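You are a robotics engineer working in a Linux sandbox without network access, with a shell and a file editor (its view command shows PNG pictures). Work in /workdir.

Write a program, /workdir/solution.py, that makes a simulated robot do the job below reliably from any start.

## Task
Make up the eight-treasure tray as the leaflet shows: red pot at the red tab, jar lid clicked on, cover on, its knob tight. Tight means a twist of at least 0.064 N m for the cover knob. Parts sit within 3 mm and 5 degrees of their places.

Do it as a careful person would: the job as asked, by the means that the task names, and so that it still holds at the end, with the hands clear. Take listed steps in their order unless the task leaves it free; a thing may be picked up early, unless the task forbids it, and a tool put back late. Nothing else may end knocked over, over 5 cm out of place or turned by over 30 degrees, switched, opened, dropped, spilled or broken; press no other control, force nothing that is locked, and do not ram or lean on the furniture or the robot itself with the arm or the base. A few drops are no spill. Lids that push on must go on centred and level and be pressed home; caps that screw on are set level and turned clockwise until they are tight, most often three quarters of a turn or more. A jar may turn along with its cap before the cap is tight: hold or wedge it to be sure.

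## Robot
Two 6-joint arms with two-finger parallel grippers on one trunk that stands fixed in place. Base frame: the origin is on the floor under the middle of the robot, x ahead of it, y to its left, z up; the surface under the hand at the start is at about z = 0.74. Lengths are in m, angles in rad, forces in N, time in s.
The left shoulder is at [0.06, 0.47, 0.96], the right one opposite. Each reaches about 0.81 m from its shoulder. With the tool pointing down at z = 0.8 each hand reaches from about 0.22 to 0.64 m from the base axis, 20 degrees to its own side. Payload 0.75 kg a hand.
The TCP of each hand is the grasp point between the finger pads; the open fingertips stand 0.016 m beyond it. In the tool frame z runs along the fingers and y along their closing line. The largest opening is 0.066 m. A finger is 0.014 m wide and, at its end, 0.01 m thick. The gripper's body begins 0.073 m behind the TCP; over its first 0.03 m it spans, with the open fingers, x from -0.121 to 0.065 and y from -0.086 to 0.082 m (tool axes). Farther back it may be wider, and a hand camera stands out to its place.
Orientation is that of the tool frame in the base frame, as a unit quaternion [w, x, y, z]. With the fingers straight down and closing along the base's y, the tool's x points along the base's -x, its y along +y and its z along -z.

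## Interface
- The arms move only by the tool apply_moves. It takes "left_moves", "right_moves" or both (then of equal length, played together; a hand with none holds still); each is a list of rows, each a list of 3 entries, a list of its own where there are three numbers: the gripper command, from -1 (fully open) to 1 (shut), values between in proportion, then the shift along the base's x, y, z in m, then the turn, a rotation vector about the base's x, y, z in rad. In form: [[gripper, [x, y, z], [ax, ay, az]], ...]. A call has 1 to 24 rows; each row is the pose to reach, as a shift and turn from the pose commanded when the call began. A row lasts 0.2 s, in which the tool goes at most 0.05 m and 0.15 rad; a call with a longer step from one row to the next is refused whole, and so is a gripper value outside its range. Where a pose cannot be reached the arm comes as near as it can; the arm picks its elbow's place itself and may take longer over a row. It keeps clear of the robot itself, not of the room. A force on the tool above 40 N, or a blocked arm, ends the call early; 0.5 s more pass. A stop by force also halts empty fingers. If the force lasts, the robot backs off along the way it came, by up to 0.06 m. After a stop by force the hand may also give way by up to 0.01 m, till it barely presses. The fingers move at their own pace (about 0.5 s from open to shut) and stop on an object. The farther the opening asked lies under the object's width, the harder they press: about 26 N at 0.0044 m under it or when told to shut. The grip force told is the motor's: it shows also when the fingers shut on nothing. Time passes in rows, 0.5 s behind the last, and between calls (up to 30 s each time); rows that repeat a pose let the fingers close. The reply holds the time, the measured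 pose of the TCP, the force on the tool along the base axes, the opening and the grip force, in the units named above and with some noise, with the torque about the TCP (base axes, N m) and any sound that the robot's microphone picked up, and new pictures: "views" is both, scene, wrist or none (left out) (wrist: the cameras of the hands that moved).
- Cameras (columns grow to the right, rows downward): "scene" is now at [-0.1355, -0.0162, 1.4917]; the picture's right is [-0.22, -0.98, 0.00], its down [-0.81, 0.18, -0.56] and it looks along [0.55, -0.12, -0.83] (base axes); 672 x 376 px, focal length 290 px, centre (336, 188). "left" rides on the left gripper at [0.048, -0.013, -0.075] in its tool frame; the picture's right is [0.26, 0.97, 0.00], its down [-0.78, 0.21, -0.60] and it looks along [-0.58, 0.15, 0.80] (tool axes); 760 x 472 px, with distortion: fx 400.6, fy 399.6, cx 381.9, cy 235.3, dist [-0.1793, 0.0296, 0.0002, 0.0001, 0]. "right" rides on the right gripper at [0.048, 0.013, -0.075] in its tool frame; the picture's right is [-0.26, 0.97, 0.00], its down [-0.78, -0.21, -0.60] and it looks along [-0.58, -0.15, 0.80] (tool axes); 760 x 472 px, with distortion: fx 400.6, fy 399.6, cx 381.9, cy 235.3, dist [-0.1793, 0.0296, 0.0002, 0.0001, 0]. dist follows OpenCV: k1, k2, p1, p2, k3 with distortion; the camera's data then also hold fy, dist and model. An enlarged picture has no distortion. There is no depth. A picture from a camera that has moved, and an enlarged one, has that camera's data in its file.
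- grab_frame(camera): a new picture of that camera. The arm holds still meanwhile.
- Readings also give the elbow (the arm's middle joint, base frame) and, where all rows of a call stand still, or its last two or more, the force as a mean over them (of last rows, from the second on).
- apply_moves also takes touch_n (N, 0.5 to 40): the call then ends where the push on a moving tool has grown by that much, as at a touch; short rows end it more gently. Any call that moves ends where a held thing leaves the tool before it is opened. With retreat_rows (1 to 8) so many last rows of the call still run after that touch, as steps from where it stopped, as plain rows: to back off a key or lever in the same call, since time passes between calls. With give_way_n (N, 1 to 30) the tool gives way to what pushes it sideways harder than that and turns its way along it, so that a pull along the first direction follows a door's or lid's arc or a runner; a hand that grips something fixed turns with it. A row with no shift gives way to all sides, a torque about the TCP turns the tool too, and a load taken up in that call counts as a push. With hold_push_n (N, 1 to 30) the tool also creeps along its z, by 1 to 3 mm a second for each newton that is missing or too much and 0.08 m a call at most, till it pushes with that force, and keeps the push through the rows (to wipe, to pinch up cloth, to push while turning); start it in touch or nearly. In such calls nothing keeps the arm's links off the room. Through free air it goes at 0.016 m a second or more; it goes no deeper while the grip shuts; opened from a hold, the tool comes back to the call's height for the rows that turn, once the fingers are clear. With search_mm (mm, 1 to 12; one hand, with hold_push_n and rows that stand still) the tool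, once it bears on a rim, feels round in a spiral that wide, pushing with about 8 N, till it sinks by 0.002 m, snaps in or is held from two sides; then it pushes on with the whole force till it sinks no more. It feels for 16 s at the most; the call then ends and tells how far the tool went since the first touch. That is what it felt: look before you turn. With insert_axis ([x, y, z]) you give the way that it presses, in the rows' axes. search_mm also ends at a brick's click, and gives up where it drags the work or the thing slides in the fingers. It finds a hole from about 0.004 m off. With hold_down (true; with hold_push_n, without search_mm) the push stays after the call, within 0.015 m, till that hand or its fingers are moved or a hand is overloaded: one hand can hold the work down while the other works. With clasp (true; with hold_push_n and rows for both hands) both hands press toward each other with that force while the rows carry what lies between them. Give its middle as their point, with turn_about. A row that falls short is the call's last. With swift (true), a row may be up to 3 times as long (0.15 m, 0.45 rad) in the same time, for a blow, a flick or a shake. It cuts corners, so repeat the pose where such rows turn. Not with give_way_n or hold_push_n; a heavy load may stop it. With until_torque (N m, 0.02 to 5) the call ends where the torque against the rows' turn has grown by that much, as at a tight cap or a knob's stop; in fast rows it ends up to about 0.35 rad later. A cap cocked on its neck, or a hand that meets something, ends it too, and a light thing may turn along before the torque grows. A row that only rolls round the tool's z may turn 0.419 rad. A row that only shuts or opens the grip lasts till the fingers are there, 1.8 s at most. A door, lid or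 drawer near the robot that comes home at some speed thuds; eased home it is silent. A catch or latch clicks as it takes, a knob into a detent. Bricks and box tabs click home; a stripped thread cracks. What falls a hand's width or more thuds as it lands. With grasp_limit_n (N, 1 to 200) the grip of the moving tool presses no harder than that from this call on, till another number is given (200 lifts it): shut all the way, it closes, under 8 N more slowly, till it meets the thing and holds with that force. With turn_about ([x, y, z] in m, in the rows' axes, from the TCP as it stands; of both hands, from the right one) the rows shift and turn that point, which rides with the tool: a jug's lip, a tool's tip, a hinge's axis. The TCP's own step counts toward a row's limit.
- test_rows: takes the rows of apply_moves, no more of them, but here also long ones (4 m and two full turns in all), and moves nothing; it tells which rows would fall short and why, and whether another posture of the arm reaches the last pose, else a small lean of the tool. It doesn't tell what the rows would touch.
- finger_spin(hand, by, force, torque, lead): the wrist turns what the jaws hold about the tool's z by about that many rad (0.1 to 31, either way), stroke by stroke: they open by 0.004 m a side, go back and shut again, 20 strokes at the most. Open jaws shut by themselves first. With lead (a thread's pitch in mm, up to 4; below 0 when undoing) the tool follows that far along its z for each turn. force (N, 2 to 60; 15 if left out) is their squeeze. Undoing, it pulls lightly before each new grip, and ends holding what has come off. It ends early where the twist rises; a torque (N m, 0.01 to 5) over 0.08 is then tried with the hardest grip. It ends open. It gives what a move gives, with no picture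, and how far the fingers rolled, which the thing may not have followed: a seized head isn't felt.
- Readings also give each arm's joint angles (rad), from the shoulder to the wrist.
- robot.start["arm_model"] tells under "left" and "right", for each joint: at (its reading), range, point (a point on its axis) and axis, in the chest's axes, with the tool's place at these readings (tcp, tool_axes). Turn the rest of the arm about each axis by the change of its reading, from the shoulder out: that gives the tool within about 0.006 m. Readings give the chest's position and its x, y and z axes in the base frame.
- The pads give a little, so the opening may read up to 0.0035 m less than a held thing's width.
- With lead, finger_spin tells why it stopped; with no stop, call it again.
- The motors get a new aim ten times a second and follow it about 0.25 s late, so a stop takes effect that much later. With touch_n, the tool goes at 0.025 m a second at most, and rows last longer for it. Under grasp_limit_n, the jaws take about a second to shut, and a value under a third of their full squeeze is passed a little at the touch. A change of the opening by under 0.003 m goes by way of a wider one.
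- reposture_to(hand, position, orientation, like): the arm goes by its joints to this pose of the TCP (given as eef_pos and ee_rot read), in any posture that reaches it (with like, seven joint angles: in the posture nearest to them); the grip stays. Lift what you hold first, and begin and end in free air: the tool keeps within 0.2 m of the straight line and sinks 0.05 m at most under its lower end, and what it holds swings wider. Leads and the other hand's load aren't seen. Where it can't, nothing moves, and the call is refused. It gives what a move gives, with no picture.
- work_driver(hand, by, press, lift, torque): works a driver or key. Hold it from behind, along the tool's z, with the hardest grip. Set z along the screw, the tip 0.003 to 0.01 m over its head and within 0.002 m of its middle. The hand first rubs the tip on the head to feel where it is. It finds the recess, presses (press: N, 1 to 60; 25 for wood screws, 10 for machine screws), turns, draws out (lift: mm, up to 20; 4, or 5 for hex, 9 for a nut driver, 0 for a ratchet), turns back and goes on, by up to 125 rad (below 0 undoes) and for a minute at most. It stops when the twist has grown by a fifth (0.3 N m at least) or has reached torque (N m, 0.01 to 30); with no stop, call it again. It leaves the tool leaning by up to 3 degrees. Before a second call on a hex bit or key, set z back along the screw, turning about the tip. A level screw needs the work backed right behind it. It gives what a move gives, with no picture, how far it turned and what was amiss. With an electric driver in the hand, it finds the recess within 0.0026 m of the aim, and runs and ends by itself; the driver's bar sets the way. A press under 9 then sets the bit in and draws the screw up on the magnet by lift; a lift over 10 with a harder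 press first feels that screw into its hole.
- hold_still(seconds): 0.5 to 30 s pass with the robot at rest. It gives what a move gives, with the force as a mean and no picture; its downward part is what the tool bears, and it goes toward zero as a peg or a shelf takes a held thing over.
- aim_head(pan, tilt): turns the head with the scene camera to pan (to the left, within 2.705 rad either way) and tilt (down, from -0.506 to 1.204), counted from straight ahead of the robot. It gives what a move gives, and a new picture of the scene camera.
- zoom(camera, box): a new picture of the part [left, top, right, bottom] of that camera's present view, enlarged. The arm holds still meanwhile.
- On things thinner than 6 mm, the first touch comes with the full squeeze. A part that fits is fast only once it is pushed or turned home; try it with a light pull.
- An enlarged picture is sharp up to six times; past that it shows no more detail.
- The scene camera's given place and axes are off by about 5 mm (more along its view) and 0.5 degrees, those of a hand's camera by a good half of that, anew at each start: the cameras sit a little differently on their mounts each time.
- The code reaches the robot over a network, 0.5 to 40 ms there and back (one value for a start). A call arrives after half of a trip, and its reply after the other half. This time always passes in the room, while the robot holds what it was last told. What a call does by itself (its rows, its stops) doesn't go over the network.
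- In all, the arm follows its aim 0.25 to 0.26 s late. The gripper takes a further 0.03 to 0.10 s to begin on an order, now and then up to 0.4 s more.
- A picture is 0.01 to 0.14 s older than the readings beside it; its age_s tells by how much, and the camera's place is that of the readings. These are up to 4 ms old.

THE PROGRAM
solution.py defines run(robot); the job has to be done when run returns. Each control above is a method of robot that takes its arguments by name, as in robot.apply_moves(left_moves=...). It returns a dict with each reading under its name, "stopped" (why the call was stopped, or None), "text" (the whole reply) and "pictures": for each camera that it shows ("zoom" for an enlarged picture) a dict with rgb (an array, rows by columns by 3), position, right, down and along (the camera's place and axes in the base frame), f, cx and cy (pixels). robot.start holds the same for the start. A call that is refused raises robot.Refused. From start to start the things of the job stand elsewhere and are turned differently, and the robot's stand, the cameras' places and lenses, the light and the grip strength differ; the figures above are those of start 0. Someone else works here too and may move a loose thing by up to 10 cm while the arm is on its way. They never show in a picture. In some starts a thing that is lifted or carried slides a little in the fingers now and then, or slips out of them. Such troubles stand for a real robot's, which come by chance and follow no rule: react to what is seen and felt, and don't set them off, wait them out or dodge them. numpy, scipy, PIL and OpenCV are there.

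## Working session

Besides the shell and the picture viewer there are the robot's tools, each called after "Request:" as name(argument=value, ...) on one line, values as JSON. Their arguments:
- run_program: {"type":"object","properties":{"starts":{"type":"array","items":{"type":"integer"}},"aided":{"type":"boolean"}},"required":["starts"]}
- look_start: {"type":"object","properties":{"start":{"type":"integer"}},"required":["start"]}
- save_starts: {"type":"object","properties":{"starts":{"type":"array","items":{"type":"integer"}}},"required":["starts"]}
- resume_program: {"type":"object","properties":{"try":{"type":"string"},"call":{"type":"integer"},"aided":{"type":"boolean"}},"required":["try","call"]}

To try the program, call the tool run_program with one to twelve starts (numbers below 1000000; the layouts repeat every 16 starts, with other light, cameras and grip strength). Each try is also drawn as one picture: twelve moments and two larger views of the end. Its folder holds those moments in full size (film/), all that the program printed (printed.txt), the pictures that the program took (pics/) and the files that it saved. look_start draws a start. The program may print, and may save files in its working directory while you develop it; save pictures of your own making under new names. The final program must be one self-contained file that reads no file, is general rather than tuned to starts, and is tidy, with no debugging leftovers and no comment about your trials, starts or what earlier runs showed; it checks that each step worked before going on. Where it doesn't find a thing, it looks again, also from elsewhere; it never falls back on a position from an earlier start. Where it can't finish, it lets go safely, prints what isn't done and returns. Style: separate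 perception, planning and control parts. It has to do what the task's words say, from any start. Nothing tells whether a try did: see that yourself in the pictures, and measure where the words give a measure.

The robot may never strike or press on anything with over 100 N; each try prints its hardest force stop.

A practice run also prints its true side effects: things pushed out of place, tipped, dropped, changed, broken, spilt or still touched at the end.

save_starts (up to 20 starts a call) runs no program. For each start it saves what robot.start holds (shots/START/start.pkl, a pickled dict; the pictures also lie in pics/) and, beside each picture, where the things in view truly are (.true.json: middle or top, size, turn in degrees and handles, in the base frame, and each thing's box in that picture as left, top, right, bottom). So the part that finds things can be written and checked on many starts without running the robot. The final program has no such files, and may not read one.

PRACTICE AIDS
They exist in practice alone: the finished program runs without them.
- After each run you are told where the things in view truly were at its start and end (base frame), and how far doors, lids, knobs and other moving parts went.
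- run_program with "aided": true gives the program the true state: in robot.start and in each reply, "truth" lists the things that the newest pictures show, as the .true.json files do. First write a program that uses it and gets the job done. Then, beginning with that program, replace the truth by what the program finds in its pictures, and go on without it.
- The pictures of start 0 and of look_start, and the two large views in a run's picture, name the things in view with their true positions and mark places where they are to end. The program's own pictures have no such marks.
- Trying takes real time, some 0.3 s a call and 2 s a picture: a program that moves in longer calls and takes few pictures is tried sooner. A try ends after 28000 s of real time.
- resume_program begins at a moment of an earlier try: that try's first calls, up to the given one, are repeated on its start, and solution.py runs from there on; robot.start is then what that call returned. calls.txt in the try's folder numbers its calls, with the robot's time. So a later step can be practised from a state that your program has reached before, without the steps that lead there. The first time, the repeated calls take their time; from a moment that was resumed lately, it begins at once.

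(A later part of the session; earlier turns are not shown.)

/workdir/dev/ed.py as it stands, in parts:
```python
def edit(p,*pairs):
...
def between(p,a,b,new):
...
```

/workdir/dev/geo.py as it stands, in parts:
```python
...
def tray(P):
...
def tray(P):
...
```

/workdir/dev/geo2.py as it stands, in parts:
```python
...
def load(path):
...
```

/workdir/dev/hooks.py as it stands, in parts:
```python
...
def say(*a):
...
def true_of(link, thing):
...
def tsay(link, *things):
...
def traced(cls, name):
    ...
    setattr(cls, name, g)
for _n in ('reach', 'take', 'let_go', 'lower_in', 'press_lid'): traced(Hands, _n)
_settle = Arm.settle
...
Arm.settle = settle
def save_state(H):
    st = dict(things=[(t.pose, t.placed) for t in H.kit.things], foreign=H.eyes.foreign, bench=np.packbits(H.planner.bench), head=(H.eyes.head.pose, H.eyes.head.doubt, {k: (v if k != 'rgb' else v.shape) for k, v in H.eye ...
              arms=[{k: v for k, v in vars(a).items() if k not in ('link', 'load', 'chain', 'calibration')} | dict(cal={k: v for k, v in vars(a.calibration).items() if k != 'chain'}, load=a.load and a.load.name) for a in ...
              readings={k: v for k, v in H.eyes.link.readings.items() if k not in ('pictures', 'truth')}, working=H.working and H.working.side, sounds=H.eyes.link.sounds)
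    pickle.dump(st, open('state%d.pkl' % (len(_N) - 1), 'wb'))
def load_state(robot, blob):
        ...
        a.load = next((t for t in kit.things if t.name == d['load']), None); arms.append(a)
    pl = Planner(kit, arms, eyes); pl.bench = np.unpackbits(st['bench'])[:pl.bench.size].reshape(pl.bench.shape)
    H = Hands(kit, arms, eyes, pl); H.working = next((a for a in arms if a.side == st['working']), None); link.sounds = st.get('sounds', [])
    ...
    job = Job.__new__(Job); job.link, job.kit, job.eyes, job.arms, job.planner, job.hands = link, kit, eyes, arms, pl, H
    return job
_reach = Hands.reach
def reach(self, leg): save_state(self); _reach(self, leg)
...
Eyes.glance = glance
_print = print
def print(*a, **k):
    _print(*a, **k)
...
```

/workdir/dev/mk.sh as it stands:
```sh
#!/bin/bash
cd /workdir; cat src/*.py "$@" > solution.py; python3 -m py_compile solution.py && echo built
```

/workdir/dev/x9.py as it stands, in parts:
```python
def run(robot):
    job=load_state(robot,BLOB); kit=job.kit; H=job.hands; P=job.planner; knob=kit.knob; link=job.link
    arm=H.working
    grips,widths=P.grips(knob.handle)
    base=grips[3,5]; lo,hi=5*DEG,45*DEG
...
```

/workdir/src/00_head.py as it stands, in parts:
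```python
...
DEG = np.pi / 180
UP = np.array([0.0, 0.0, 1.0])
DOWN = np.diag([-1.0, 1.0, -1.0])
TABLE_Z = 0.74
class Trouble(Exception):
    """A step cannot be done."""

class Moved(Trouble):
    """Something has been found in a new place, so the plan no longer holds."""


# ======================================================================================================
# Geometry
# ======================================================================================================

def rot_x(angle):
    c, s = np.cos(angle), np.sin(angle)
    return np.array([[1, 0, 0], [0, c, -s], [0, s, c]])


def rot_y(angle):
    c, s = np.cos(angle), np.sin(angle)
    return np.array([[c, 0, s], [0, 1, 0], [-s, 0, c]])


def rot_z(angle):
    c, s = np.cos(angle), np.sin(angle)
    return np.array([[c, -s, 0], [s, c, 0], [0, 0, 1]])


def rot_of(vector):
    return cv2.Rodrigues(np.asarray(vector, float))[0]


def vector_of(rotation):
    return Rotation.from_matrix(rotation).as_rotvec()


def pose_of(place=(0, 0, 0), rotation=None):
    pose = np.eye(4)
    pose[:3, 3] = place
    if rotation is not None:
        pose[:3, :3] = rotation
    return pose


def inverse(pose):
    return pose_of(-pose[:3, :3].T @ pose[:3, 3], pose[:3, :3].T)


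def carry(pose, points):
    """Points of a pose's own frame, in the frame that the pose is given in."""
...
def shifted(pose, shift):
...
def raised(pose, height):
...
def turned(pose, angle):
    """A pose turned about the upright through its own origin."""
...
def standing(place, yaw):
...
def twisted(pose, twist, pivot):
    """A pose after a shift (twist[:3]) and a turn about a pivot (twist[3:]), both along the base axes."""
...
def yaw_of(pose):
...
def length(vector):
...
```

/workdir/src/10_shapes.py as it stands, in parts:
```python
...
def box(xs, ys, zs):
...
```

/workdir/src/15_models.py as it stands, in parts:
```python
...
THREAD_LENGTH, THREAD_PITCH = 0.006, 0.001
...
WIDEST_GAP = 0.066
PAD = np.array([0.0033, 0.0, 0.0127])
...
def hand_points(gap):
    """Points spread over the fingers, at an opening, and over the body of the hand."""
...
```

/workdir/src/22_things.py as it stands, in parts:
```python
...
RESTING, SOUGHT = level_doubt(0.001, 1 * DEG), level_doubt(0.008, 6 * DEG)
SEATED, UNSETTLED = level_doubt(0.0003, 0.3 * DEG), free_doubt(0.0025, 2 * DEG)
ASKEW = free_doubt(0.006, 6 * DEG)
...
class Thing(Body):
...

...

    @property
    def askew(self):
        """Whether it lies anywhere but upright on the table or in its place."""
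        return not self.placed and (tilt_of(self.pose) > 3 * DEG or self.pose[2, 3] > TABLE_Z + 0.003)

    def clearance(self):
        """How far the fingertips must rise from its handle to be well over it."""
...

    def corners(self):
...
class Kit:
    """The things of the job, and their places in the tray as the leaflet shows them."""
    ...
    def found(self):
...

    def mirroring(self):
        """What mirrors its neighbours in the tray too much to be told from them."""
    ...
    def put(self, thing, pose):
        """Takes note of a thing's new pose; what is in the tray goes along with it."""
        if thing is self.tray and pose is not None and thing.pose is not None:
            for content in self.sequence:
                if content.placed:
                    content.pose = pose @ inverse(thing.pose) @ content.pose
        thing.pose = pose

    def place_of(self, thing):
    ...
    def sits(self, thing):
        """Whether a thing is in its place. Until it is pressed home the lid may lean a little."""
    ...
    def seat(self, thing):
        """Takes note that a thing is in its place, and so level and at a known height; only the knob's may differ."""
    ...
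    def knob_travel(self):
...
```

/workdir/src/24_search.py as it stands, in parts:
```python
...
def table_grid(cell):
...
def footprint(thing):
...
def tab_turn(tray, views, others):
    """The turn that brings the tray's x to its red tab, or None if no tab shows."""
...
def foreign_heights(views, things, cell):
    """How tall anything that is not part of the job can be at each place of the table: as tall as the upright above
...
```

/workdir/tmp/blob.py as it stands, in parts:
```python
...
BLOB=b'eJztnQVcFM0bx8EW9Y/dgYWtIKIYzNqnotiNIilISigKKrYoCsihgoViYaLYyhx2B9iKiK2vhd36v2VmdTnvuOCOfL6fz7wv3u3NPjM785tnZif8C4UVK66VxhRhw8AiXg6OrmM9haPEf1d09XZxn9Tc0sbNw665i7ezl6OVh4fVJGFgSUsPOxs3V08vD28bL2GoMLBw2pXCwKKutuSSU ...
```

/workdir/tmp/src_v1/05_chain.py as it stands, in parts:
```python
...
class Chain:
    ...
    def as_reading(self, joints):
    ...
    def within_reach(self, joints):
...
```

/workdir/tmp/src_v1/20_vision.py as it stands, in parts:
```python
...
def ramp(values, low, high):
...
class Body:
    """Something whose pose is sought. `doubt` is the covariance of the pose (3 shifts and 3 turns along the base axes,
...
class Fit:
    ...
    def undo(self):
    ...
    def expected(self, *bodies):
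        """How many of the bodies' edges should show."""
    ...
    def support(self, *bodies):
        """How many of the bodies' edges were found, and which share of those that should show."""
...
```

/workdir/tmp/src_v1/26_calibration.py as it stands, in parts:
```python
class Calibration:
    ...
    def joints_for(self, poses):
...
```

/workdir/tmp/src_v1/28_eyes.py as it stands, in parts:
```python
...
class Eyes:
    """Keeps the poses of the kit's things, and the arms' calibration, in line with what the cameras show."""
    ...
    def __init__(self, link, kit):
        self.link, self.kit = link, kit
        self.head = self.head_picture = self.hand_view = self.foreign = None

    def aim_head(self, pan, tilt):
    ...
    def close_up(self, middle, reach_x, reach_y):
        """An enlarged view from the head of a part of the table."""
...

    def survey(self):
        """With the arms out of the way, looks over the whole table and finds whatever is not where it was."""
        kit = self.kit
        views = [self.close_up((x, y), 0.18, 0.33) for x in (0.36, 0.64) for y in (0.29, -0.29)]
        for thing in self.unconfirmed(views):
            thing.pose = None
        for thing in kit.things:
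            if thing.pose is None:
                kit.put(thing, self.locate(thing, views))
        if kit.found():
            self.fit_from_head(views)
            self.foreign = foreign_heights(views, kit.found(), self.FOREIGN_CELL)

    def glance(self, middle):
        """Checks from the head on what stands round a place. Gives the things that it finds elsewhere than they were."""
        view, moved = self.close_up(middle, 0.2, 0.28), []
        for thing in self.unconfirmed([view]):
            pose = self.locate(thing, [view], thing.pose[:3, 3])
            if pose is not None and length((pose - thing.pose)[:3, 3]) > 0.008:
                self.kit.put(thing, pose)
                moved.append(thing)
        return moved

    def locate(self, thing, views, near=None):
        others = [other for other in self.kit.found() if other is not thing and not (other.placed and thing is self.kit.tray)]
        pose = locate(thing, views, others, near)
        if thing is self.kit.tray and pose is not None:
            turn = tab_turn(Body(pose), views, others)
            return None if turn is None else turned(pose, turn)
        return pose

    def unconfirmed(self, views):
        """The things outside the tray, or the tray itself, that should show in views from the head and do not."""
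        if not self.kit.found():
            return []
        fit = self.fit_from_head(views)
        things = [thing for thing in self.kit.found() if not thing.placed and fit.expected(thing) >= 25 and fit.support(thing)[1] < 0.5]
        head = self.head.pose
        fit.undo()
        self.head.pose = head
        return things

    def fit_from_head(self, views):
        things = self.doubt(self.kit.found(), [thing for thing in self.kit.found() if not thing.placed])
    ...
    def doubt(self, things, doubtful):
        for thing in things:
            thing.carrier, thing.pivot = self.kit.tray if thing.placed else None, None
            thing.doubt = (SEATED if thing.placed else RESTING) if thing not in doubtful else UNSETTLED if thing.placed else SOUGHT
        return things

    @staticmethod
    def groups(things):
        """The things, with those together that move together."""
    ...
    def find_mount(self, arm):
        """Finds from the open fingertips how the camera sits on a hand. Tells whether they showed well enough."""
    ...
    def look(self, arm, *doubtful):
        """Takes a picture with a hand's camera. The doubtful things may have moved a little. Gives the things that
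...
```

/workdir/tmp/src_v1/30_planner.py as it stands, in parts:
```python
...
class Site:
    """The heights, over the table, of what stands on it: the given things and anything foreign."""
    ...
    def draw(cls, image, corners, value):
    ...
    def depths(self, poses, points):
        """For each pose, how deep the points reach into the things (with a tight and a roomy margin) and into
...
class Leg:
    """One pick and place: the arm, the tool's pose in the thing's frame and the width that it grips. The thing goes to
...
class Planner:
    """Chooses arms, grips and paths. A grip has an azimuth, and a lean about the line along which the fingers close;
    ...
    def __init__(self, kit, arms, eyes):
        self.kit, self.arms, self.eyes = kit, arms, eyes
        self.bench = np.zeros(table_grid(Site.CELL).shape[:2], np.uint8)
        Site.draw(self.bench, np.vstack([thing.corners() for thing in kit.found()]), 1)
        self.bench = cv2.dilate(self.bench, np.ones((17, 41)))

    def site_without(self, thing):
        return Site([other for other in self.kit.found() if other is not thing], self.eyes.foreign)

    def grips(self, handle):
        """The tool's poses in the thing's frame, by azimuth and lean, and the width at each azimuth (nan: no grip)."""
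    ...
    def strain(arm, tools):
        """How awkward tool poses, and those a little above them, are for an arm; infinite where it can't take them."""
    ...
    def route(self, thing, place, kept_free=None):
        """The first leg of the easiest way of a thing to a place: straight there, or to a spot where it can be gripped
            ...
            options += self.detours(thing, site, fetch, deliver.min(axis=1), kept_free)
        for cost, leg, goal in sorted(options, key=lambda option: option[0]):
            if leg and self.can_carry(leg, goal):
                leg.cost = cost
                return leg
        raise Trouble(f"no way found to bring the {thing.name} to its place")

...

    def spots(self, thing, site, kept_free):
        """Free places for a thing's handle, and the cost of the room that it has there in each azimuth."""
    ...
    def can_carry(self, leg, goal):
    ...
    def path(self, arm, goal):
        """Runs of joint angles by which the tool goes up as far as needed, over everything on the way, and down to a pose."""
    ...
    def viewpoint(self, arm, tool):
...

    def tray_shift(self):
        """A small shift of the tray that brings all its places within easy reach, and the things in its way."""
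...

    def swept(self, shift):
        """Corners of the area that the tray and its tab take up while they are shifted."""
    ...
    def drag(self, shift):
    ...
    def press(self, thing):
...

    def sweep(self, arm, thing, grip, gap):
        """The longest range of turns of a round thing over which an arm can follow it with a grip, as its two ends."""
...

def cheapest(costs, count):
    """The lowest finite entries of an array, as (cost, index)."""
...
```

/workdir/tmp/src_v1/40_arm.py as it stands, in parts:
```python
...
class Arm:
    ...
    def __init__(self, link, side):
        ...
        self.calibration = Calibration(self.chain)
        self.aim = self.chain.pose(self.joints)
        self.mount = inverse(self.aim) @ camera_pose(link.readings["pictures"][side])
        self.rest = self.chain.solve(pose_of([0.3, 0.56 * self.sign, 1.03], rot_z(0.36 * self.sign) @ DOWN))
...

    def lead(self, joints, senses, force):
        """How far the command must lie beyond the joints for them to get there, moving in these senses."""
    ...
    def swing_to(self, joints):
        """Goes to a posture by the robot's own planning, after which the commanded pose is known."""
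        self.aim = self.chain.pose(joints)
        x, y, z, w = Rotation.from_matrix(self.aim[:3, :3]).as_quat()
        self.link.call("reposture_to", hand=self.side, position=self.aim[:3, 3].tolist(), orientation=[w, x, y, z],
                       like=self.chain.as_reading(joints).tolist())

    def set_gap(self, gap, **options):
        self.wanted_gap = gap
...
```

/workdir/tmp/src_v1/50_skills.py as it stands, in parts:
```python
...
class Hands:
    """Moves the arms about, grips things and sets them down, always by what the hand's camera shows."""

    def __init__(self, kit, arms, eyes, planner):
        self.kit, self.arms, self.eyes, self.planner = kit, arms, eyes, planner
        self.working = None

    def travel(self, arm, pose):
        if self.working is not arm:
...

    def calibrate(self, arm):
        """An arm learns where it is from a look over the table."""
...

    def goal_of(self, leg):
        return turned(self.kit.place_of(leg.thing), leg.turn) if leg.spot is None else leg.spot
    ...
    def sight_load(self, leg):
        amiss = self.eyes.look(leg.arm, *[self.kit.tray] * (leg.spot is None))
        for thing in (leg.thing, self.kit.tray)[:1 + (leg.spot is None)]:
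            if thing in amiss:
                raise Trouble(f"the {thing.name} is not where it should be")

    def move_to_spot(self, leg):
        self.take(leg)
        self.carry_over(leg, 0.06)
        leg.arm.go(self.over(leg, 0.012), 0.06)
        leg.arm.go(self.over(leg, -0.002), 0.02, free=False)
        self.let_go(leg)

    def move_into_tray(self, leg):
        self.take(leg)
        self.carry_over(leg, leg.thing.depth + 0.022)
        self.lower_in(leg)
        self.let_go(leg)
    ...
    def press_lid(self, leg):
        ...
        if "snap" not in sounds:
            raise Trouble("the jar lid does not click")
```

```bash
cd /workdir && python3 - <<'EOF'
import sys; sys.path.insert(0,'dev')
from ed import *
between('src/28_eyes.py','    def survey(self):','    def fit_from_head','''    def survey(self):
        """With the arms out of the way, looks over the whole table and finds whatever is not where it was."""
        kit = self.kit
        views = [self.close_up((x, y), 0.18, 0.33) for x in (0.36, 0.64) for y in (0.29, -0.29)]
        unconfirmed = self.unconfirmed(views)
        self.find([thing for thing in kit.things if thing.pose is None or thing in unconfirmed], views)
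        if kit.found():
            self.fit_from_head(views)
            self.foreign = foreign_heights(views, kit.found(), self.FOREIGN_CELL)

    def glance(self, middle):
        """Checks from the head on what stands round a place. Gives the things that it finds elsewhere than they were."""
        view, moved = self.close_up(middle, 0.2, 0.28), []
        for thing in self.unconfirmed([view]):
            pose, _ = self.locate(thing, [view], near=thing.pose[:3, 3])
            if pose is not None and length((pose - thing.pose)[:3, 3]) > 0.008:
                self.kit.put(thing, pose)
                moved.append(thing)
        return moved

    def find(self, things, views):
        """Looks for things anew: first as they stand on the table, then as they may lie after a fall."""
        kit, shares = self.kit, {}
        for thing in things:
            if not kit.contents(thing):
                thing.pose = None
        for thing in things:
            pose, shares[thing] = self.locate(thing, views)
            if pose is not None:
                kit.put(thing, pose)
        for thing in things:
            if thing is not kit.tray and shares[thing] < 0.8:
                pose, share = self.locate(thing, views, fallen=True)
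                if share > shares[thing] + 0.1:
                    thing.pose = pose

    def locate(self, thing, views, **options):
        others = [other for other in self.kit.found() if other is not thing and other not in self.kit.contents(thing)]
        pose, share = locate(thing, views, others, **options)
        if thing is self.kit.tray and pose is not None:
            turn = tab_turn(Body(pose), views, others)
            pose = None if turn is None else turned(pose, turn)
        return pose, share

    def unconfirmed(self, views):
        """The things outside the tray, or the tray itself, that should show in views from the head and do not."""
        if not self.kit.found():
            return []
        fit = self.fit_from_head(views)
        things = [group[0] for group in self.groups(fit.sought) if fit.expected(*group) >= 25 and fit.support(*group)[1] < 0.5]
        head = self.head.pose
        fit.undo()
        self.head.pose = head
        return things

''')
edit('src/28_eyes.py',
('''            thing.carrier, thing.pivot = self.kit.tray if thing.placed else None, None
            thing.doubt = (SEATED if thing.placed else RESTING) if thing not in doubtful else UNSETTLED if thing.placed else SOUGHT
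''','''            thing.carrier, thing.pivot = self.kit.tray if thing.placed else None, None
            if thing in doubtful:
                thing.doubt = UNSETTLED if thing.placed else ASKEW if thing.askew else SOUGHT
            else:
                thing.doubt = SEATED if thing.placed else RESTING
'''),
('self.head = self.head_picture = self.hand_view = self.foreign = None\n','self.head = self.head_picture = self.hand_view = None\n        self.foreign = np.zeros(table_grid(self.FOREIGN_CELL).shape[:2], np.float32)\n'))
edit('src/22_things.py',
('''        if thing is self.tray and pose is not None and thing.pose is not None:
            for content in self.sequence:
                if content.placed:
                    content.pose = pose @ inverse(thing.pose) @ content.pose
        thing.pose = pose
''','''        for content in self.contents(thing):
            content.pose = pose @ inverse(thing.pose) @ content.pose
        thing.pose = pose
'''),
('''    def mirroring(self):''','''    def contents(self, thing):
        return [content for content in self.sequence if content.placed and thing is self.tray]

    def mirroring(self):'''))

# planner
edit('src/30_planner.py',
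('''        self.bench = np.zeros(table_grid(Site.CELL).shape[:2], np.uint8)
        Site.draw(self.bench, np.vstack([thing.corners() for thing in kit.found()]), 1)
        self.bench = cv2.dilate(self.bench, np.ones((17, 41)))
''','''        self.bench = np.zeros(table_grid(Site.CELL).shape[:2], np.uint8)

    def mark_bench(self):
        """Things may be put down on the part of the table where they stand now."""
        Site.draw(self.bench, np.vstack([thing.corners() for thing in self.kit.found()]), 1)
        self.bench = cv2.dilate(self.bench, np.ones((17, 41)))
'''),
('''        for cost, leg, goal in sorted(options, key=lambda option: option[0]):
            if leg and self.can_carry(leg, goal):
                leg.cost = cost
                return leg
''','''        for _, leg, goal in sorted(options, key=lambda option: option[0]):
            if leg and self.can_carry(leg, goal):
                return leg
'''),
('''    def spots(self, thing, site, kept_free):''','''    def refuge(self, arm):
        """The leg that ends with an arm's load on a free spot near by."""
        thing, grip = arm.load, inverse(arm.hold)
        site, under_handle = self.site_without(thing), pose_of(thing.handle.place * [-1, -1, 0])
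        places, room = self.spots(thing, site, None)
        spots = np.array([[standing(place, yaw) @ under_handle for yaw in self.AZIMUTHS] for place in places]).reshape(*room.shape, 4, 4)
        costs = self.costs(arm, spots @ grip, thing.handle.widest_gap, site, np.isfinite(room)) + room
        for _, index in cheapest(costs + 2 * np.linalg.norm(places - arm.tool[:2, 3], axis=1)[:, None], 1):
            return Leg(thing, arm, grip, arm.gap, spots[index])
        raise Trouble(f"no free spot for the {thing.name}")

    def spots(self, thing, site, kept_free):'''))
between('src/30_planner.py','    def tray_shift(self):','    def swept(self','''    def tray_shift(self, home):
        """A shift of the tray that brings all its places within easy reach and leaves it close to its home, and the things
        in its way."""
        kit, filled, tools, options = self.kit, [self.kit.tray], [], []
        for thing in kit.sequence:
            (grips, widths), place = self.grips(thing.handle), kit.place_of(thing)
            poses = place @ grips[np.isfinite(widths)].reshape(-1, 4, 4)
            tight, roomy, _ = Site(filled, 0 * self.eyes.foreign).depths(poses, hand_points(round(thing.handle.widest_gap, 3)))
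            tools.append((poses[tight < 0], ramp(roomy[tight < 0], 0, 0.012)))
            filled.append(Body(place, thing.shape))
        for shift in box(*[0.006 * np.arange(-10, 11)] * 2, (0,)):
            away = length(kit.tray.pose[:3, 3] + shift - home)
            if away < 0.061 or not shift.any():
                worst = max(min((self.strain(arm, shifted(poses, shift)) + near).min() for arm in self.arms) for poses, near in tools)
                outline = cv2.convexHull(self.swept(shift)[:, :2].astype(np.float32))
                in_way = [thing for thing in kit.found()[1:] if shift.any() and cv2.intersectConvexConvex(outline, footprint(thing))[0] > 0]
                options.append((min(worst, 20) + 0.5 * shift.any() + 15 * length(shift) + 0.8 * len(in_way) + 3 * (away > 0.044), shift, in_way))
        return min(options, key=lambda option: option[0])[1:]

''')
between('src/30_planner.py','    def sweep(self','def cheapest','''    def strokes(self, knob):
        """The leg by which the knob on its stud is gripped for a stroke, and how far the hand can turn it from there."""
        (grips, widths), site, options = self.grips(knob.handle), self.site_without(knob), []
        for arm in self.arms:
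            costs = self.costs(arm, knob.pose @ grips, knob.handle.widest_gap, site)
            for count in range(2, 11):
                worst = np.max([np.roll(costs, k, axis=0) for k in range(count + 1)], axis=0)
                options += [(cost + 2.5 / count, Leg(knob, arm, grips[index], widths[0]), self.AZIMUTHS[count])
                            for cost, index in cheapest(worst, 1)]
        if not options:
            raise Trouble(f"the {knob.name} is out of reach")
        return min(options, key=lambda option: option[0])[1:]


''')

edit('src/40_arm.py',
('''                self.aim = self.chain.pose(self.joints)
                raise''','''                self.aim = self.chain.pose(self.joints + self.lead(self.joints, 0, np.zeros(3)))
                raise'''),
('''    def set_gap(self''','''    def twist(self):
        """The clockwise twist that the wrist bears, its own friction included, as a mean over some readings."""
        torques = [self.link.call("hold_still", seconds=0.5)[f"{self.side}_torque"] for _ in range(5)]
        return -np.mean(torques, axis=0) @ self.tool[:3, 2]

    def set_gap(self'''),
('''        self.aim = self.chain.pose(joints)
        x, y, z, w = Rotation.from_matrix(self.aim[:3, :3]).as_quat()
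        self.link.call("reposture_to", hand=self.side, position=self.aim[:3, 3].tolist(), orientation=[w, x, y, z],
                       like=self.chain.as_reading(joints).tolist())
''','''        pose = self.chain.pose(joints)
        x, y, z, w = Rotation.from_matrix(pose[:3, :3]).as_quat()
        self.link.call("reposture_to", hand=self.side, position=pose[:3, 3].tolist(), orientation=[w, x, y, z],
                       like=self.chain.as_reading(joints).tolist())
        self.aim, self.bias = pose, np.zeros(6)
'''))

between('src/50_skills.py','    def calibrate(self, arm):','    def goal_of','''    def look_over(self, arm, x, y):
        """Looks down on the table with a hand's camera, by which the arm also learns where it is."""
        self.travel(arm, pose_of([x, y, TABLE_Z + 0.2], DOWN))
        self.eyes.look(arm)

    def sight(self, arm, thing, glance=False):
        """Looks at a thing that may have moved a little, and makes sure that nothing round it has been put elsewhere."""
        amiss = self.eyes.look(arm, thing)
        if thing.placed:
            thing.placed = thing not in amiss and self.kit.sits(thing)
            if not thing.placed:
                raise Trouble(f"the {thing.name} does not sit in its place")
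            self.kit.seat(thing)
        moved = self.eyes.glance(thing.pose[:3, 3]) if glance or amiss else []
        if moved:
            raise Changed(f"the {moved[0].name} has been moved")
        if thing in amiss:
            raise Trouble(f"the {thing.name} is not where it should be")
        if thing.askew and self.kit.sits(thing):
            self.kit.seat(thing)
            raise Changed(f"the {thing.name} has settled into its place")

    def reach(self, leg):
        """Brings the open fingers round a thing's handle."""
        arm, thing = leg.arm, leg.thing
        arm.wanted_gap = leg.gap
        self.travel(arm, self.planner.viewpoint(arm, thing.pose @ leg.grip))
        self.sight(arm, thing, glance=True)
        arm.go(raised(thing.pose @ leg.grip, thing.clearance() + 0.004), 0.06)
        self.sight(arm, thing)
        arm.settle(raised(thing.pose @ leg.grip, thing.clearance()), 0.0012)
        arm.go(thing.pose @ leg.grip, 0.03)
        self.close_in(leg)

    def close_in(self, leg):
        leg.arm.settle(leg.thing.pose @ leg.grip, 0.0012, 2)
        if leg.arm.miss(leg.thing.pose @ leg.grip) > 0.0035:
            raise Trouble(f"the fingers did not get round the {leg.thing.name}")

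    def grip(self, leg, squeeze=200):
        arm, thing = leg.arm, leg.thing
        arm.set_gap(0.0, grasp_limit_n=squeeze)
        if not max(0.001, leg.width - 0.004) < arm.gap < leg.width + 0.003:
            raise Trouble(f"the fingers shut to {arm.gap * 1000:.1f} mm on the {thing.name}")

    def take(self, leg):
        arm, thing = leg.arm, leg.thing
        self.reach(leg)
        self.grip(leg)
        arm.load, arm.hold = thing, inverse(arm.tool) @ thing.pose
        arm.hold[1, 3] -= carry(arm.hold, carry(leg.grip, PAD))[1]
        self.eyes.look(arm)

    def let_go(self, leg):
        """Opens the fingers, draws them back and looks where the thing has come to rest."""
        arm, thing = leg.arm, leg.thing
        held, arm.load = arm.tool @ arm.hold, None
        arm.set_gap(leg.gap)
        thing.pose = pose_of([*held[:2, 3], self.goal_of(leg)[2, 3]], rot_z(yaw_of(held)))
        thing.placed = leg.spot is None
        self.draw_back(leg)

    def draw_back(self, leg):
        arm, tool = leg.arm, leg.arm.tool
        arm.go(raised(tool, leg.thing.clearance() + 0.002), 0.04)
        arm.go(self.planner.viewpoint(arm, tool), 0.08)
        self.sight(arm, leg.thing)

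''')
between('src/50_skills.py','    def move_to_spot(self','    def move_into_tray','''    def move_to_spot(self, leg):
        self.take(leg)
        self.put_down(leg)

    def put_down(self, leg):
        self.carry_over(leg, 0.06)
        leg.arm.go(self.over(leg, 0.012), 0.06)
        leg.arm.go(self.over(leg, -0.002), 0.02, free=False)
        self.let_go(leg)

''')
edit('src/50_skills.py',
('''        amiss = self.eyes.look(leg.arm, *[self.kit.tray] * (leg.spot is None))
        for thing in (leg.thing, self.kit.tray)[:1 + (leg.spot is None)]:
            if thing in amiss:
                raise Trouble(f"the {thing.name} is not where it should be")
''','''        if not leg.arm.holding:
            raise Trouble(f"the {leg.thing.name} has slipped out of the fingers")
        if leg.spot is not None:
            self.eyes.look(leg.arm)
        else:
            for thing in set(self.eyes.look(leg.arm, self.kit.tray)) & {leg.thing, self.kit.tray}:
                raise Trouble(f"the {thing.name} is not where it should be")
'''),
('''            raise Trouble("the jar lid does not click")
''','''            raise Trouble("the jar lid does not click")

    def turn(self, leg, angle, speed, force=0.0):
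        """Turns the hand clockwise about the upright through the thing that it is to grip, following the thread."""
        arm, start = leg.arm, leg.arm.tool
        middle, sink = carry(start, inverse(leg.grip)[:3, 3]), THREAD_PITCH / (2 * np.pi) * UP
        arc = [twisted(start, np.r_[-sink * turn, -UP * turn], middle) for turn in np.linspace(0, angle, 31)]
        arm.follow(arm.calibration.joints_for(np.array(arc)), speed, -force * UP, free=False)

    def turn_back(self, leg):
        """Opens the fingers and brings them round the knob to the beginning of a stroke."""
        arm, knob = leg.arm, leg.thing
        arm.set_gap(leg.gap)
        angle = (yaw_of(knob.pose @ leg.grip @ inverse(arm.tool)) + 0.5) % (2 * np.pi) - 0.5
        arc = [turned(knob.pose, -turn) @ leg.grip for turn in np.linspace(angle, 0, 31)]
        arm.follow(arm.calibration.joints_for(np.array(arc)), 0.2)
        self.sight(arm, knob)
        self.close_in(leg)

    def run_down(self, leg, swing):
        """Runs the knob down its stud, with a grip so light that the fingers slip once it is seated."""
        turns_left = 2 * THREAD_LENGTH / THREAD_PITCH
        while turns_left > 0:
            self.grip(leg, self.LIGHT_GRIP)
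            self.turn(leg, swing, 0.12, force=1.5)
            self.turn_back(leg)
            if self.kit.knob_travel() > THREAD_LENGTH - 1.5 * THREAD_PITCH:
                turns_left = min(turns_left, 1.5)
            turns_left -= swing / (2 * np.pi)
        if self.kit.knob_travel() < THREAD_LENGTH - 2 * THREAD_PITCH:
            raise Trouble("the cover knob does not run down its stud")

    def twists(self, leg, swing):
        """Turns the hand in short steps, and gives the twist in the wrist after each."""
        for _ in range(round(swing / self.SHORT_TURN)):
            self.turn(leg, self.SHORT_TURN, 0.05, force=1.5 * (leg.arm.wanted_gap == 0))
            yield leg.arm.twist()

    def tighten(self, leg, swing):
        """Turns the knob with a firm grip until the wrist feels it tight, in two grips running. The grip stays light
        enough to slip before the tray turns along."""
        friction, felt = np.mean(list(self.twists(leg, 3 * self.SHORT_TURN))), 0
        for squeeze in np.linspace(self.FIRM_GRIP, 1.5 * self.FIRM_GRIP, 12):
            self.turn_back(leg)
            if felt == 2:
                return
            self.grip(leg, squeeze)
            felt = felt + 1 if any(twist - friction > self.TIGHT_TWIST for twist in self.twists(leg, min(swing, 60 * DEG))) else 0
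        raise Trouble("the cover knob does not get tight")

    def screw_on(self, leg, swing):
        self.reach(leg)
        if self.kit.knob_travel() < THREAD_LENGTH - THREAD_PITCH:
            self.run_down(leg, swing)
        self.tighten(leg, swing)
        self.draw_back(leg)

    def get_clear(self):
        """After a trouble: puts down what the working hand still holds, lets go and parks the arm."""
        arm = self.working
        if arm is None:
            return
        if arm.load and not arm.holding:
            arm.load.pose = None
        if not arm.holding or arm.load is self.kit.tray:
            arm.load = None
            arm.set_gap(min(WIDEST_GAP, arm.gap + 0.016))
        arm.go(raised(arm.tool, max(0.0, TABLE_Z + 0.13 - arm.tool[2, 3])), 0.06, free=False)
        arm.swing_to(arm.chain.within_reach(arm.joints))
        if arm.load:
            self.put_down(self.planner.refuge(arm))
        self.park()
'''),
('''by what the hand's camera shows."""

''','''by what the hand's camera shows."""

    LIGHT_GRIP, FIRM_GRIP = 10, 19  # N
    TIGHT_TWIST = 0.11  # N m; well over what is asked, as the reading is coarse
    SHORT_TURN = 6 * DEG

'''))
edit('src/40_arm.py',('''    def lead(self''','''    @property
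    def holding(self):
        return self.load is not None and self.gap > 0.002

    def lead(self'''))
edit('src/00_head.py',('class Moved(Trouble):','class Changed(Trouble):'))
open('src/60_job.py','w').write('''

# ======================================================================================================
# The job
# ======================================================================================================

Step = collections.namedtuple("Step", "words done action")


class Job:
    """Works through the leaflet's steps. After a trouble it clears the hands, looks over the table afresh and goes on
    with the first step that is not done."""

    MOST_TRIES = 10

    def __init__(self, robot):
        self.link, self.kit = Link(robot), Kit()
        self.arms = [Arm(self.link, side) for side in ("left", "right")]
        self.eyes = Eyes(self.link, self.kit)
        self.planner = Planner(self.kit, self.arms, self.eyes)
        self.hands = Hands(self.kit, self.arms, self.eyes, self.planner)
        self.tray_home = None
        self.ready = self.tray_in_reach = self.knob_tight = False

    def steps(self):
        kit = self.kit
        yield Step("look over the table", self.ready, self.get_ready)
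        yield Step("find the tray", kit.tray.pose is not None, functools.partial(self.search, kit.tray))
        yield Step("bring the tray within reach", self.tray_in_reach, self.shift_tray)
        for thing in kit.sequence:
            yield Step(f"find the {thing.name}", thing.pose is not None, functools.partial(self.search, thing))
            yield Step(f"put the {thing.name} in its place", thing.placed, functools.partial(self.bring, thing))
            if thing is kit.lid:
                yield Step("click the jar lid on", "snap" in self.link.sounds, self.click_lid)
        yield Step("tighten the cover knob", self.knob_tight, self.tighten_knob)
        yield Step("take the hands away", self.hands.working is None, self.hands.park)

    def steps_left(self):
        return [step for step in self.steps() if not step.done]

    def work(self):
        tries = collections.Counter()
        while self.steps_left():
            step = self.steps_left()[0]
            tries[step.words] += 1
            if tries[step.words] > self.MOST_TRIES:
                break
            try:
                step.action()
            except Changed as news:
                print(f"Planning anew: {news}.")
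            except Trouble as trouble:
                print(f"Could not {step.words}: {trouble}.")
                self.recover()

    def recover(self):
        for _ in range(3):
            try:
                self.hands.get_clear()
                if self.ready:
                    self.eyes.survey()
                return
            except Trouble as trouble:
                print(f"Could not clear the hands: {trouble}.")

    def get_ready(self):
        """Takes the arms out of the head's view, finds the things, and lets each arm learn where it is."""
        for arm in self.arms:
            arm.swing_to(arm.rest)
        for arm in self.arms:
            for roll in (0.6, -0.6, 1.2, -1.2, 0.0):
                if self.eyes.find_mount(arm):
                    break
                arm.swing_to(arm.rest + [0, 0, 0, 0, -0.3, roll])
        self.eyes.aim_head(0, 0.9)
        self.eyes.survey()
        if not self.kit.found():
            raise Trouble("nothing of the job is to be seen")
        self.planner.mark_bench()
        middle = np.mean([thing.pose[1, 3] for thing in self.kit.found()])
        for arm in self.arms:
            self.hands.look_over(arm, 0.36, middle / 2 + 0.16 * arm.sign)
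        self.ready = True

    def search(self, thing):
        """Looks for a thing again with the head, and then with each hand from several places."""
        self.hands.park()
        self.eyes.survey()
        for arm, x, y in itertools.product(self.arms, (0.3, 0.42), (0.08, 0.24, 0.4)):
            if thing.pose is None:
                self.hands.look_over(arm, x, y * arm.sign)
                self.eyes.find([thing], [self.eyes.hand_view])
        if thing.pose is None:
            raise Trouble("it is nowhere to be seen")

    def shift_tray(self):
        if self.tray_home is None:
            self.tray_home = self.kit.tray.pose[:3, 3]
        shift, in_way = self.planner.tray_shift(self.tray_home)
        for thing in in_way:
            self.hands.move_to_spot(self.planner.route(thing, shifted(self.kit.place_of(thing), shift), self.planner.swept(shift)))
        if shift.any():
            self.hands.drag_tray(self.planner.drag(shift))
        self.tray_in_reach = True

    def bring(self, thing):
        """Brings a thing to its place, or to a spot from which it can be brought there."""
        leg = self.planner.route(thing, self.kit.place_of(thing))
        if leg.spot is None:
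            self.hands.move_into_tray(leg)
        else:
            self.hands.move_to_spot(leg)

    def click_lid(self):
        self.hands.press_lid(self.planner.press(self.kit.lid))

    def tighten_knob(self):
        self.hands.screw_on(*self.planner.strokes(self.kit.knob))
        self.knob_tight = True


def run(robot):
    job = Job(robot)
    job.work()
    if job.steps_left():
        job.recover()
        print("Not done: " + "; ".join(step.words for step in job.steps_left()) + ".")
    else:
        print("The tray is made up and its knob is tight.")
''')

# dev hooks
edit('dev/hooks.py',
("pl = Planner(kit, arms, eyes); pl.bench","pl = Planner(kit, arms, eyes); pl.bench"),
("    return job\n","    job.ready = True; job.tray_in_reach = st.get('in_reach', True); job.knob_tight = False; job.tray_home = st.get('home')\n    _JOB.append(job)\n    return job\n"),
("def save_state(H):\n","_JOB = []\n_ji = Job.__init__\ndef ji(self, robot): _ji(self, robot); _JOB.append(self)\nJob.__init__ = ji\ndef save_state(H):\n"),
("sounds=H.eyes.link.sounds)","sounds=H.eyes.link.sounds, in_reach=_JOB[-1].tray_in_reach, home=_JOB[-1].tray_home)"),
("for _n in ('reach', 'take', 'let_go', 'lower_in', 'press_lid'): traced(Hands, _n)","for _n in ('reach', 'take', 'let_go', 'lower_in', 'press_lid', 'run_down', 'tighten', 'get_clear'): traced(Hands, _n)"),
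("_print = print\n",'''_twist = Arm.twist
def twist(self):
    t = _twist(self); say('    twist %.3f gap %.1f grasp %.1f' % (t, self.gap * 1e3, self.reading('grasp_force'))); return t
Arm.twist = twist
_tb = Hands.turn_back
def tb(self, leg):
    _tb(self, leg); k, c, t = (true_of(self.eyes.link, x) for x in (self.kit.knob, self.kit.cover, self.kit.tray))
    say('    stroke: travel %.1f' % (self.kit.knob_travel() * 1e3), k and (k['centre'], k['yaw'], k['foot_top_z'][0]), c and (c['yaw'], c['tilt']), t and (t['centre'], t['yaw']))
Hands.turn_back = tb
_st = Planner.strokes
def strokes(self, knob):
    leg, swing = _st(self, knob); say('strokes', leg.arm.side, 'swing %.0f' % (swing / DEG)); return leg, swing
Planner.strokes = strokes
_sv = Eyes.survey
def survey(self):
    before = [t.pose for t in self.kit.things]; t0 = time.process_time(); _sv(self); say('[%d] survey %.1fs' % (len(_N) - 1, time.process_time() - t0))
    if any(b is not None for b in before): tsay(self.link, *[t for t, b in zip(self.kit.things, before) if b is None or t.pose is None or length((b - t.pose)[:3, 3]) > 0.005])
Eyes.survey = survey
_print = print
'''))
open('dev/xr.py','w').write('''
def run(robot):
    job = load_state(robot, BLOB); job.work(); print('left', [s.words for s in job.steps_left()])
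''')
EOF
python3 dev/res.py 014_start4 581 && dev/mk.sh dev/hooks.py tmp/blob.py dev/xr.py
```

```text
built
```

Request:
resume_program(try="014_start4", call=581, aided=true)

```text
start 4: the program ran to its end; ended at 1370 s after 221 calls; force stops 0; side effects: none; picture: runs/019_start4/film.png
truly, at the start (base frame, m): lacquer tray middle [0.605, 0.075, 0.755], turned -90.0 degrees; red snack pot middle [0.395, -0.039, 0.765], turned 25.0 degrees; teal snack pot middle [0.558, -0.129, 0.765], turned -73.0 degrees; orange snack pot middle [0.42, 0.423, 0.765], turned -171.0 degrees; purple snack pot middle [0.419, 0.195, 0.765], turned -94.0 degrees; yellow snack pot middle [0.681, -0.153, 0.765], turned -71.0 degrees; blue snack pot middle [0.424, 0.078, 0.765], turned -99.0 degrees; pink snack pot middle [0.393, -0.232, 0.765], turned 21.0 degrees; green snack pot middle [0.429, 0.304, 0.765], turned -92.0 degrees; seed jar middle [0.498, -0.238, 0.763], turned -157.0 degrees; tray cover middle [0.613, 0.336, 0.767], turned -91.0 degrees; jar lid middle [0.615, -0.275, 0.746], turned -89.0 degrees; cover knob middle [0.708, -0.261, 0.753], turned 36.0 degrees
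truly, at the end (base frame, m): lacquer tray middle [0.569, 0.087, 0.755], turned -90.0 degrees; red snack pot middle [0.507, 0.087, 0.771], turned -90.0 degrees; teal snack pot middle [0.528, 0.037, 0.771], turned -45.0 degrees; orange snack pot middle [0.578, 0.016, 0.771], turned 0.0 degrees; purple snack pot middle [0.628, 0.037, 0.771], turned 46.0 degrees; yellow snack pot middle [0.648, 0.086, 0.771], turned 90.0 degrees; blue snack pot middle [0.628, 0.137, 0.771], turned 135.0 degrees; pink snack pot middle [0.578, 0.157, 0.771], turned -180.0 degrees; green snack pot middle [0.527, 0.136, 0.771], turned -135.0 degrees; seed jar middle [0.577, 0.086, 0.769], turned -108.0 degrees; tray cover middle [0.578, 0.087, 0.789], turned -91.0 degrees; jar lid middle [0.577, 0.086, 0.792], turned 87.0 degrees; cover knob middle [0.578, 0.087, 0.82], turned 16.0 degrees; cone shelf middle [0.431, -0.47, 0.757], turned -90.0 degrees; shelf rest middle [0.431, -0.47, 0.747], turned -90.0 degrees; express label middle [0.537, 0.68, 0.815], turned -90.0 degrees
truly, parts that move: gift box right inner wall turns from 90 (shut) to 0 (open) degrees: 0 at the start, 0 to 0 on the way, 0 at the end; gift box right wall top turns from 90 (shut) to 0 (open) degrees: 0 at the start, 0 to 0 on the way, 0 at the end
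left []
```

```bash
cd /workdir && grep -v -E "look0|settle" runs/019_start4/dev.txt | cut -c1-200
```

```text
strokes left swing 75
[581] reach cover knob left lean 30 
  glance [] 1.1s
[589] run_down 
     push 1.5 [-7.0, 4.8, 4.1] [584.3  89.8 843.2]
    stroke: travel 0.1 ([0.578, 0.087, 0.826], -59.0, 0.813) (-90.0, 0) ([0.57, 0.088, 0.755], -90.0)
     push 1.5 [-4.1, 1.9, 1.3] [583.7  90.2 842.7]
    stroke: travel 0.1 ([0.578, 0.087, 0.826], -133.0, 0.813) (-90.0, 0) ([0.57, 0.088, 0.755], -90.0)
     push 1.5 [-4.9, 3.3, 1.0] [583.4  91.9 841.1]
    stroke: travel 0.2 ([0.577, 0.088, 0.825], 152.0, 0.812) (-90.0, 0) ([0.57, 0.088, 0.755], -90.0)
     push 1.5 [-6.6, 3.1, 2.6] [583.4  91.  842.5]
    stroke: travel 0.6 ([0.577, 0.089, 0.825], 78.0, 0.812) (-90.0, 0) ([0.569, 0.088, 0.755], -90.0)
     push 1.5 [-5.4, 2.7, 2.9] [583.4  91.3 841.8]
    stroke: travel 0.6 ([0.577, 0.089, 0.825], 3.0, 0.812) (-90.0, 0) ([0.569, 0.088, 0.755], -90.0)
     push 1.5 [-5.6, 4.2, 3.4] [583.7  90.3 843.2]
    stroke: travel 0.8 ([0.577, 0.088, 0.825], -71.0, 0.812) (-90.0, 0) ([0.569, 0.088, 0.755], -90.0)
     push 1.5 [-4.8, 3.2, 1.7] [583.2  91.  842.7]
    stroke: travel 1.0 ([0.577, 0.088, 0.825], -146.0, 0.812) (-90.0, 0) ([0.569, 0.088, 0.755], -90.0)
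     push 1.5 [-3.3, 2.6, 1.1] [583.8  90.2 843. ]
    stroke: travel 1.3 ([0.577, 0.088, 0.824], 139.0, 0.811) (-90.0, 0) ([0.569, 0.088, 0.755], -90.0)
     push 1.5 [-4.4, 2.1, 1.2] [584.   89.9 841.2]
    stroke: travel 1.6 ([0.578, 0.087, 0.824], 64.0, 0.811) (-90.0, 0) ([0.569, 0.088, 0.755], -90.0)
     push 1.5 [-5.3, 2.8, 2.5] [583.9  90.6 841.8]
    stroke: travel 1.7 ([0.578, 0.087, 0.824], -10.0, 0.811) (-90.0, 0) ([0.569, 0.088, 0.755], -90.0)
     push 1.5 [-5.5, 2.3, 2.4] [584.   89.7 841.9]
    stroke: travel 1.9 ([0.577, 0.087, 0.824], -86.0, 0.811) (-90.0, 0) ([0.569, 0.088, 0.755], -90.0)
     push 1.5 [-5.1, 3.8, 2.9] [583.7  90.5 841. ]
    stroke: travel 2.0 ([0.578, 0.087, 0.824], -160.0, 0.811) (-90.0, 0) ([0.569, 0.088, 0.755], -90.0)
     push 1.5 [-2.8, 2.1, 2.8] [583.5  90.5 840.4]
    stroke: travel 2.2 ([0.577, 0.087, 0.823], 124.0, 0.81) (-90.0, 0) ([0.569, 0.088, 0.755], -90.0)
     push 1.5 [-6.2, 2.4, 2.4] [584.   89.  840.7]
    stroke: travel 2.4 ([0.577, 0.087, 0.823], 49.0, 0.81) (-90.0, 0) ([0.569, 0.087, 0.755], -90.0)
     push 1.5 [-5.3, 2.4, 2.1] [584.4  88.3 841.2]
    stroke: travel 2.8 ([0.577, 0.087, 0.823], -27.0, 0.81) (-90.0, 0) ([0.569, 0.087, 0.755], -90.0)
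     push 1.5 [-3.0, 1.6, 2.8] [583.6  90.6 840.6]
    stroke: travel 2.9 ([0.578, 0.087, 0.823], -101.0, 0.81) (-90.0, 0) ([0.569, 0.087, 0.755], -90.0)
     push 1.5 [-3.9, 1.8, 1.8] [583.7  88.6 840.2]
    stroke: travel 3.1 ([0.577, 0.087, 0.823], -176.0, 0.81) (-90.0, 0) ([0.569, 0.087, 0.755], -90.0)
     push 1.5 [-3.4, 2.6, 2.1] [583.   92.3 838.9]
    stroke: travel 3.5 ([0.577, 0.088, 0.822], 109.0, 0.809) (-90.0, 0) ([0.569, 0.087, 0.755], -90.0)
     push 1.5 [-3.5, 2.7, 1.9] [583.8  90.2 840.2]
    stroke: travel 3.5 ([0.577, 0.087, 0.822], 34.0, 0.809) (-90.0, 0) ([0.569, 0.087, 0.755], -90.0)
     push 1.5 [-3.5, 2.1, 1.0] [583.5  89.8 838.8]
    stroke: travel 3.9 ([0.577, 0.087, 0.822], -41.0, 0.809) (-90.0, 0) ([0.569, 0.087, 0.755], -90.0)
     push 1.5 [-5.6, 2.8, 2.9] [584.4  88.3 840. ]
    stroke: travel 3.9 ([0.577, 0.087, 0.822], -116.0, 0.809) (-90.0, 0) ([0.569, 0.087, 0.755], -90.0)
     push 1.5 [-4.5, 3.8, 3.0] [584.2  89.5 839.5]
    stroke: travel 4.1 ([0.578, 0.087, 0.822], 169.0, 0.809) (-90.0, 0) ([0.569, 0.087, 0.755], -90.0)
     push 1.5 [-5.9, 3.6, 3.2] [584.5  89.6 837.6]
    stroke: travel 4.2 ([0.578, 0.087, 0.821], 94.0, 0.808) (-90.0, 0) ([0.569, 0.087, 0.755], -90.0)
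     push 1.5 [-4.1, 2.9, 3.4] [584.2  90.8 837.4]
    stroke: travel 4.6 ([0.578, 0.087, 0.821], 20.0, 0.808) (-90.0, 0) ([0.569, 0.087, 0.755], -90.0)
     push 1.5 [-4.0, 2.4, 2.0] [584.2  90.5 836.5]
    stroke: travel 4.7 ([0.578, 0.087, 0.821], -57.0, 0.808) (-90.0, 0) ([0.569, 0.087, 0.755], -90.0)
     push 1.5 [-3.1, 0.9, 2.5] [584.1  89.9 837. ]
    stroke: travel 5.2 ([0.578, 0.087, 0.821], -131.0, 0.808) (-90.0, 0) ([0.569, 0.087, 0.755], -90.0)
     push 1.5 [-3.1, 2.0, 2.1] [583.4  91.  836.5]
    stroke: travel 5.0 ([0.577, 0.087, 0.82], 154.0, 0.807) (-90.0, 0) ([0.569, 0.087, 0.755], -90.0)
     push 1.5 [-5.3, 3.5, 0.3] [583.9  89.9 837.1]
    stroke: travel 5.5 ([0.577, 0.087, 0.82], 80.0, 0.807) (-90.0, 0) ([0.569, 0.087, 0.755], -90.0)
     push 1.5 [-5.6, 4.0, 1.1] [583.9  90.5 838.2]
    stroke: travel 5.6 ([0.577, 0.087, 0.82], 16.0, 0.807) (-90.0, 0) ([0.569, 0.087, 0.755], -90.0)
     push 1.5 [-5.4, 3.4, 1.8] [584.3  90.4 835.6]
    stroke: travel 5.8 ([0.578, 0.087, 0.82], 16.0, 0.807) (-91.0, 0) ([0.569, 0.087, 0.755], -90.0)
     push 1.5 [-5.2, 3.6, 2.3] [584.1  90.  836.8]
    stroke: travel 6.0 ([0.578, 0.087, 0.82], 16.0, 0.807) (-91.0, 0) ([0.57, 0.087, 0.755], -90.0)
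[756] tighten 
    twist 0.045 gap 43.0 grasp 0.0
    twist 0.018 gap 43.0 grasp 0.1
    twist 0.063 gap 43.0 grasp 0.1
    stroke: travel 5.8 ([0.578, 0.087, 0.82], 16.0, 0.807) (-91.0, 0) ([0.57, 0.087, 0.755], -90.0)
     push 1.5 [4.6, -5.6, 0.7] [579.6  86.  835.4]
    twist 0.242 gap 28.1 grasp 16.3
    stroke: travel 5.6 ([0.578, 0.087, 0.82], 16.0, 0.807) (-91.0, 0) ([0.569, 0.087, 0.755], -90.0)
     push 1.5 [4.7, -6.1, -0.7] [580.4  86.1 836.2]
    twist 0.245 gap 28.1 grasp 17.7
    stroke: travel 5.6 ([0.578, 0.087, 0.82], 16.0, 0.807) (-91.0, 0) ([0.569, 0.087, 0.755], -90.0)
PRINT 802 left []
```

```bash
cd /workdir && df -h . | tail -1; du -sh runs; dev/mk.sh dev/hooks.py
```

```text
/dev/vda        252G  2.6G   79G   4% /
1.1G	runs
built
```

Request:
run_program(starts=[97,98,99,101,102,103,104,106,108,109,110,111], aided=true)

```text
start 97: the simulator could not run this start; take another

start 98: the simulator could not run this start; take another

start 99: the simulator could not run this start; take another

start 101: the simulator could not run this start; take another

start 102: the simulator could not run this start; take another

start 103: the simulator could not run this start; take another

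start 104: the simulator could not run this start; take another

start 106: the simulator could not run this start; take another

start 108: the simulator could not run this start; take another

start 109: the simulator could not run this start; take another

start 110: the simulator could not run this start; take another

start 111: the simulator could not run this start; take another
```

```bash
cd /workdir; ls runs | tail -15; ls runs/020* 2>/dev/null | head -20; free -m
```

```text
017_start11
018_start11
019_start4
020_start101
020_start102
020_start103
020_start104
020_start106
020_start108
020_start109
020_start110
020_start111
020_start97
020_start98
020_start99
runs/020_start101:
dev.txt
look001.jpg
look001.pkl
look002.jpg
look002.pkl
look003.jpg
look003.pkl
look004.jpg
look004.pkl
look005.jpg
look005.pkl
look006.jpg
look006.pkl
look007.jpg
look007.pkl
look008.jpg
look008.pkl
look009.jpg
look009.pkl
               total        used        free      shared  buff/cache   available
Mem:            3987         400        2891          13         936        3586
Swap:              0           0           0
```

```bash
cd /workdir && for d in runs/020_*; do echo $d $(ls $d | grep -c jpg) $(ls $d | grep -v -E "look|state" | tr '\n' ' ') $(stat -c %y $d/dev.txt | cut -c12-19); tail -1 $d/dev.txt | cut -c1-120; done; dmesg 2>/dev/null | tail -5; nproc; ps aux --sort=-%mem | head -5 | cut -c1-200
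```

```text
runs/020_start101 85 dev.txt moves.pkl pics printed.txt solution.py 13:46:16
  glance [] 1.8s
runs/020_start102 88 dev.txt moves.pkl pics printed.txt solution.py 13:45:40
    stroke: travel 0.1 ([0.493, 0.048, 0.826], -163.0, 0.813) (-90.0, 0) ([0.486, 0.048, 0.755], -90.0)
runs/020_start103 78 dev.txt moves.pkl pics printed.txt solution.py 13:45:37
      green pot est [374.5 261.8   0.6] [-0.3 -0.1  5.5] true ([0.365, 0.266, 0.766], -84.0, 0, [0.74, 0.791])
runs/020_start104 96 dev.txt moves.pkl pics printed.txt solution.py 13:45:56
[429] let_go 
runs/020_start106 75 dev.txt moves.pkl pics printed.txt solution.py 13:45:40
[346] reach cover knob right lean 40 
runs/020_start108 91 dev.txt moves.pkl pics printed.txt solution.py 13:46:24
  look091 t=621 right corr [-0.2  0.3 -0.3] [-0.1  0.1 -0. ] sd [0.8 0.8 0.2] tra:8/14 red:90/98 pur:73/75 yel:161/166 b
runs/020_start109 88 dev.txt moves.pkl pics printed.txt solution.py 13:46:02
[394] reach cover knob right lean 30 
runs/020_start110 79 dev.txt moves.pkl pics printed.txt solution.py 13:46:24
    settle 1.9 -> [ 0.2  0.5  1.1  2.4 -2.1 -2.9] in 2
runs/020_start111 86 dev.txt moves.pkl pics printed.txt solution.py 13:45:59
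  glance [] 1.1s
runs/020_start97 74 dev.txt moves.pkl pics printed.txt solution.py 13:45:21
PRINT 364 Not done: put the yellow pot in its place; put the blue pot in its place; put the pink pot in its place; put t
runs/020_start98 72 dev.txt moves.pkl pics printed.txt solution.py 13:45:38
[330] reach pink pot left lean 20 
runs/020_start99 72 dev.txt moves.pkl pics printed.txt solution.py 13:46:26
  glance [] 0.8s
2
USER       PID %CPU %MEM    VSZ   RSS TTY      STAT START   TIME COMMAND
root         1  0.3  0.2  62832 11852 ?        S<Ll 10:07   0:51 /process_api --firecracker-init --addr 0.0.0.0:2024 --max-ws-buffer-size 32768 --block-local-connections --log-vsock-port 5002 --contro
agent      439  0.0  0.1   6104  5068 ?        Ss   10:07   0:00 bash /dev/fd/3
agent     4832  0.0  0.1   7112  4220 ?        R    13:47   0:00 ps aux --sort=-%mem
```

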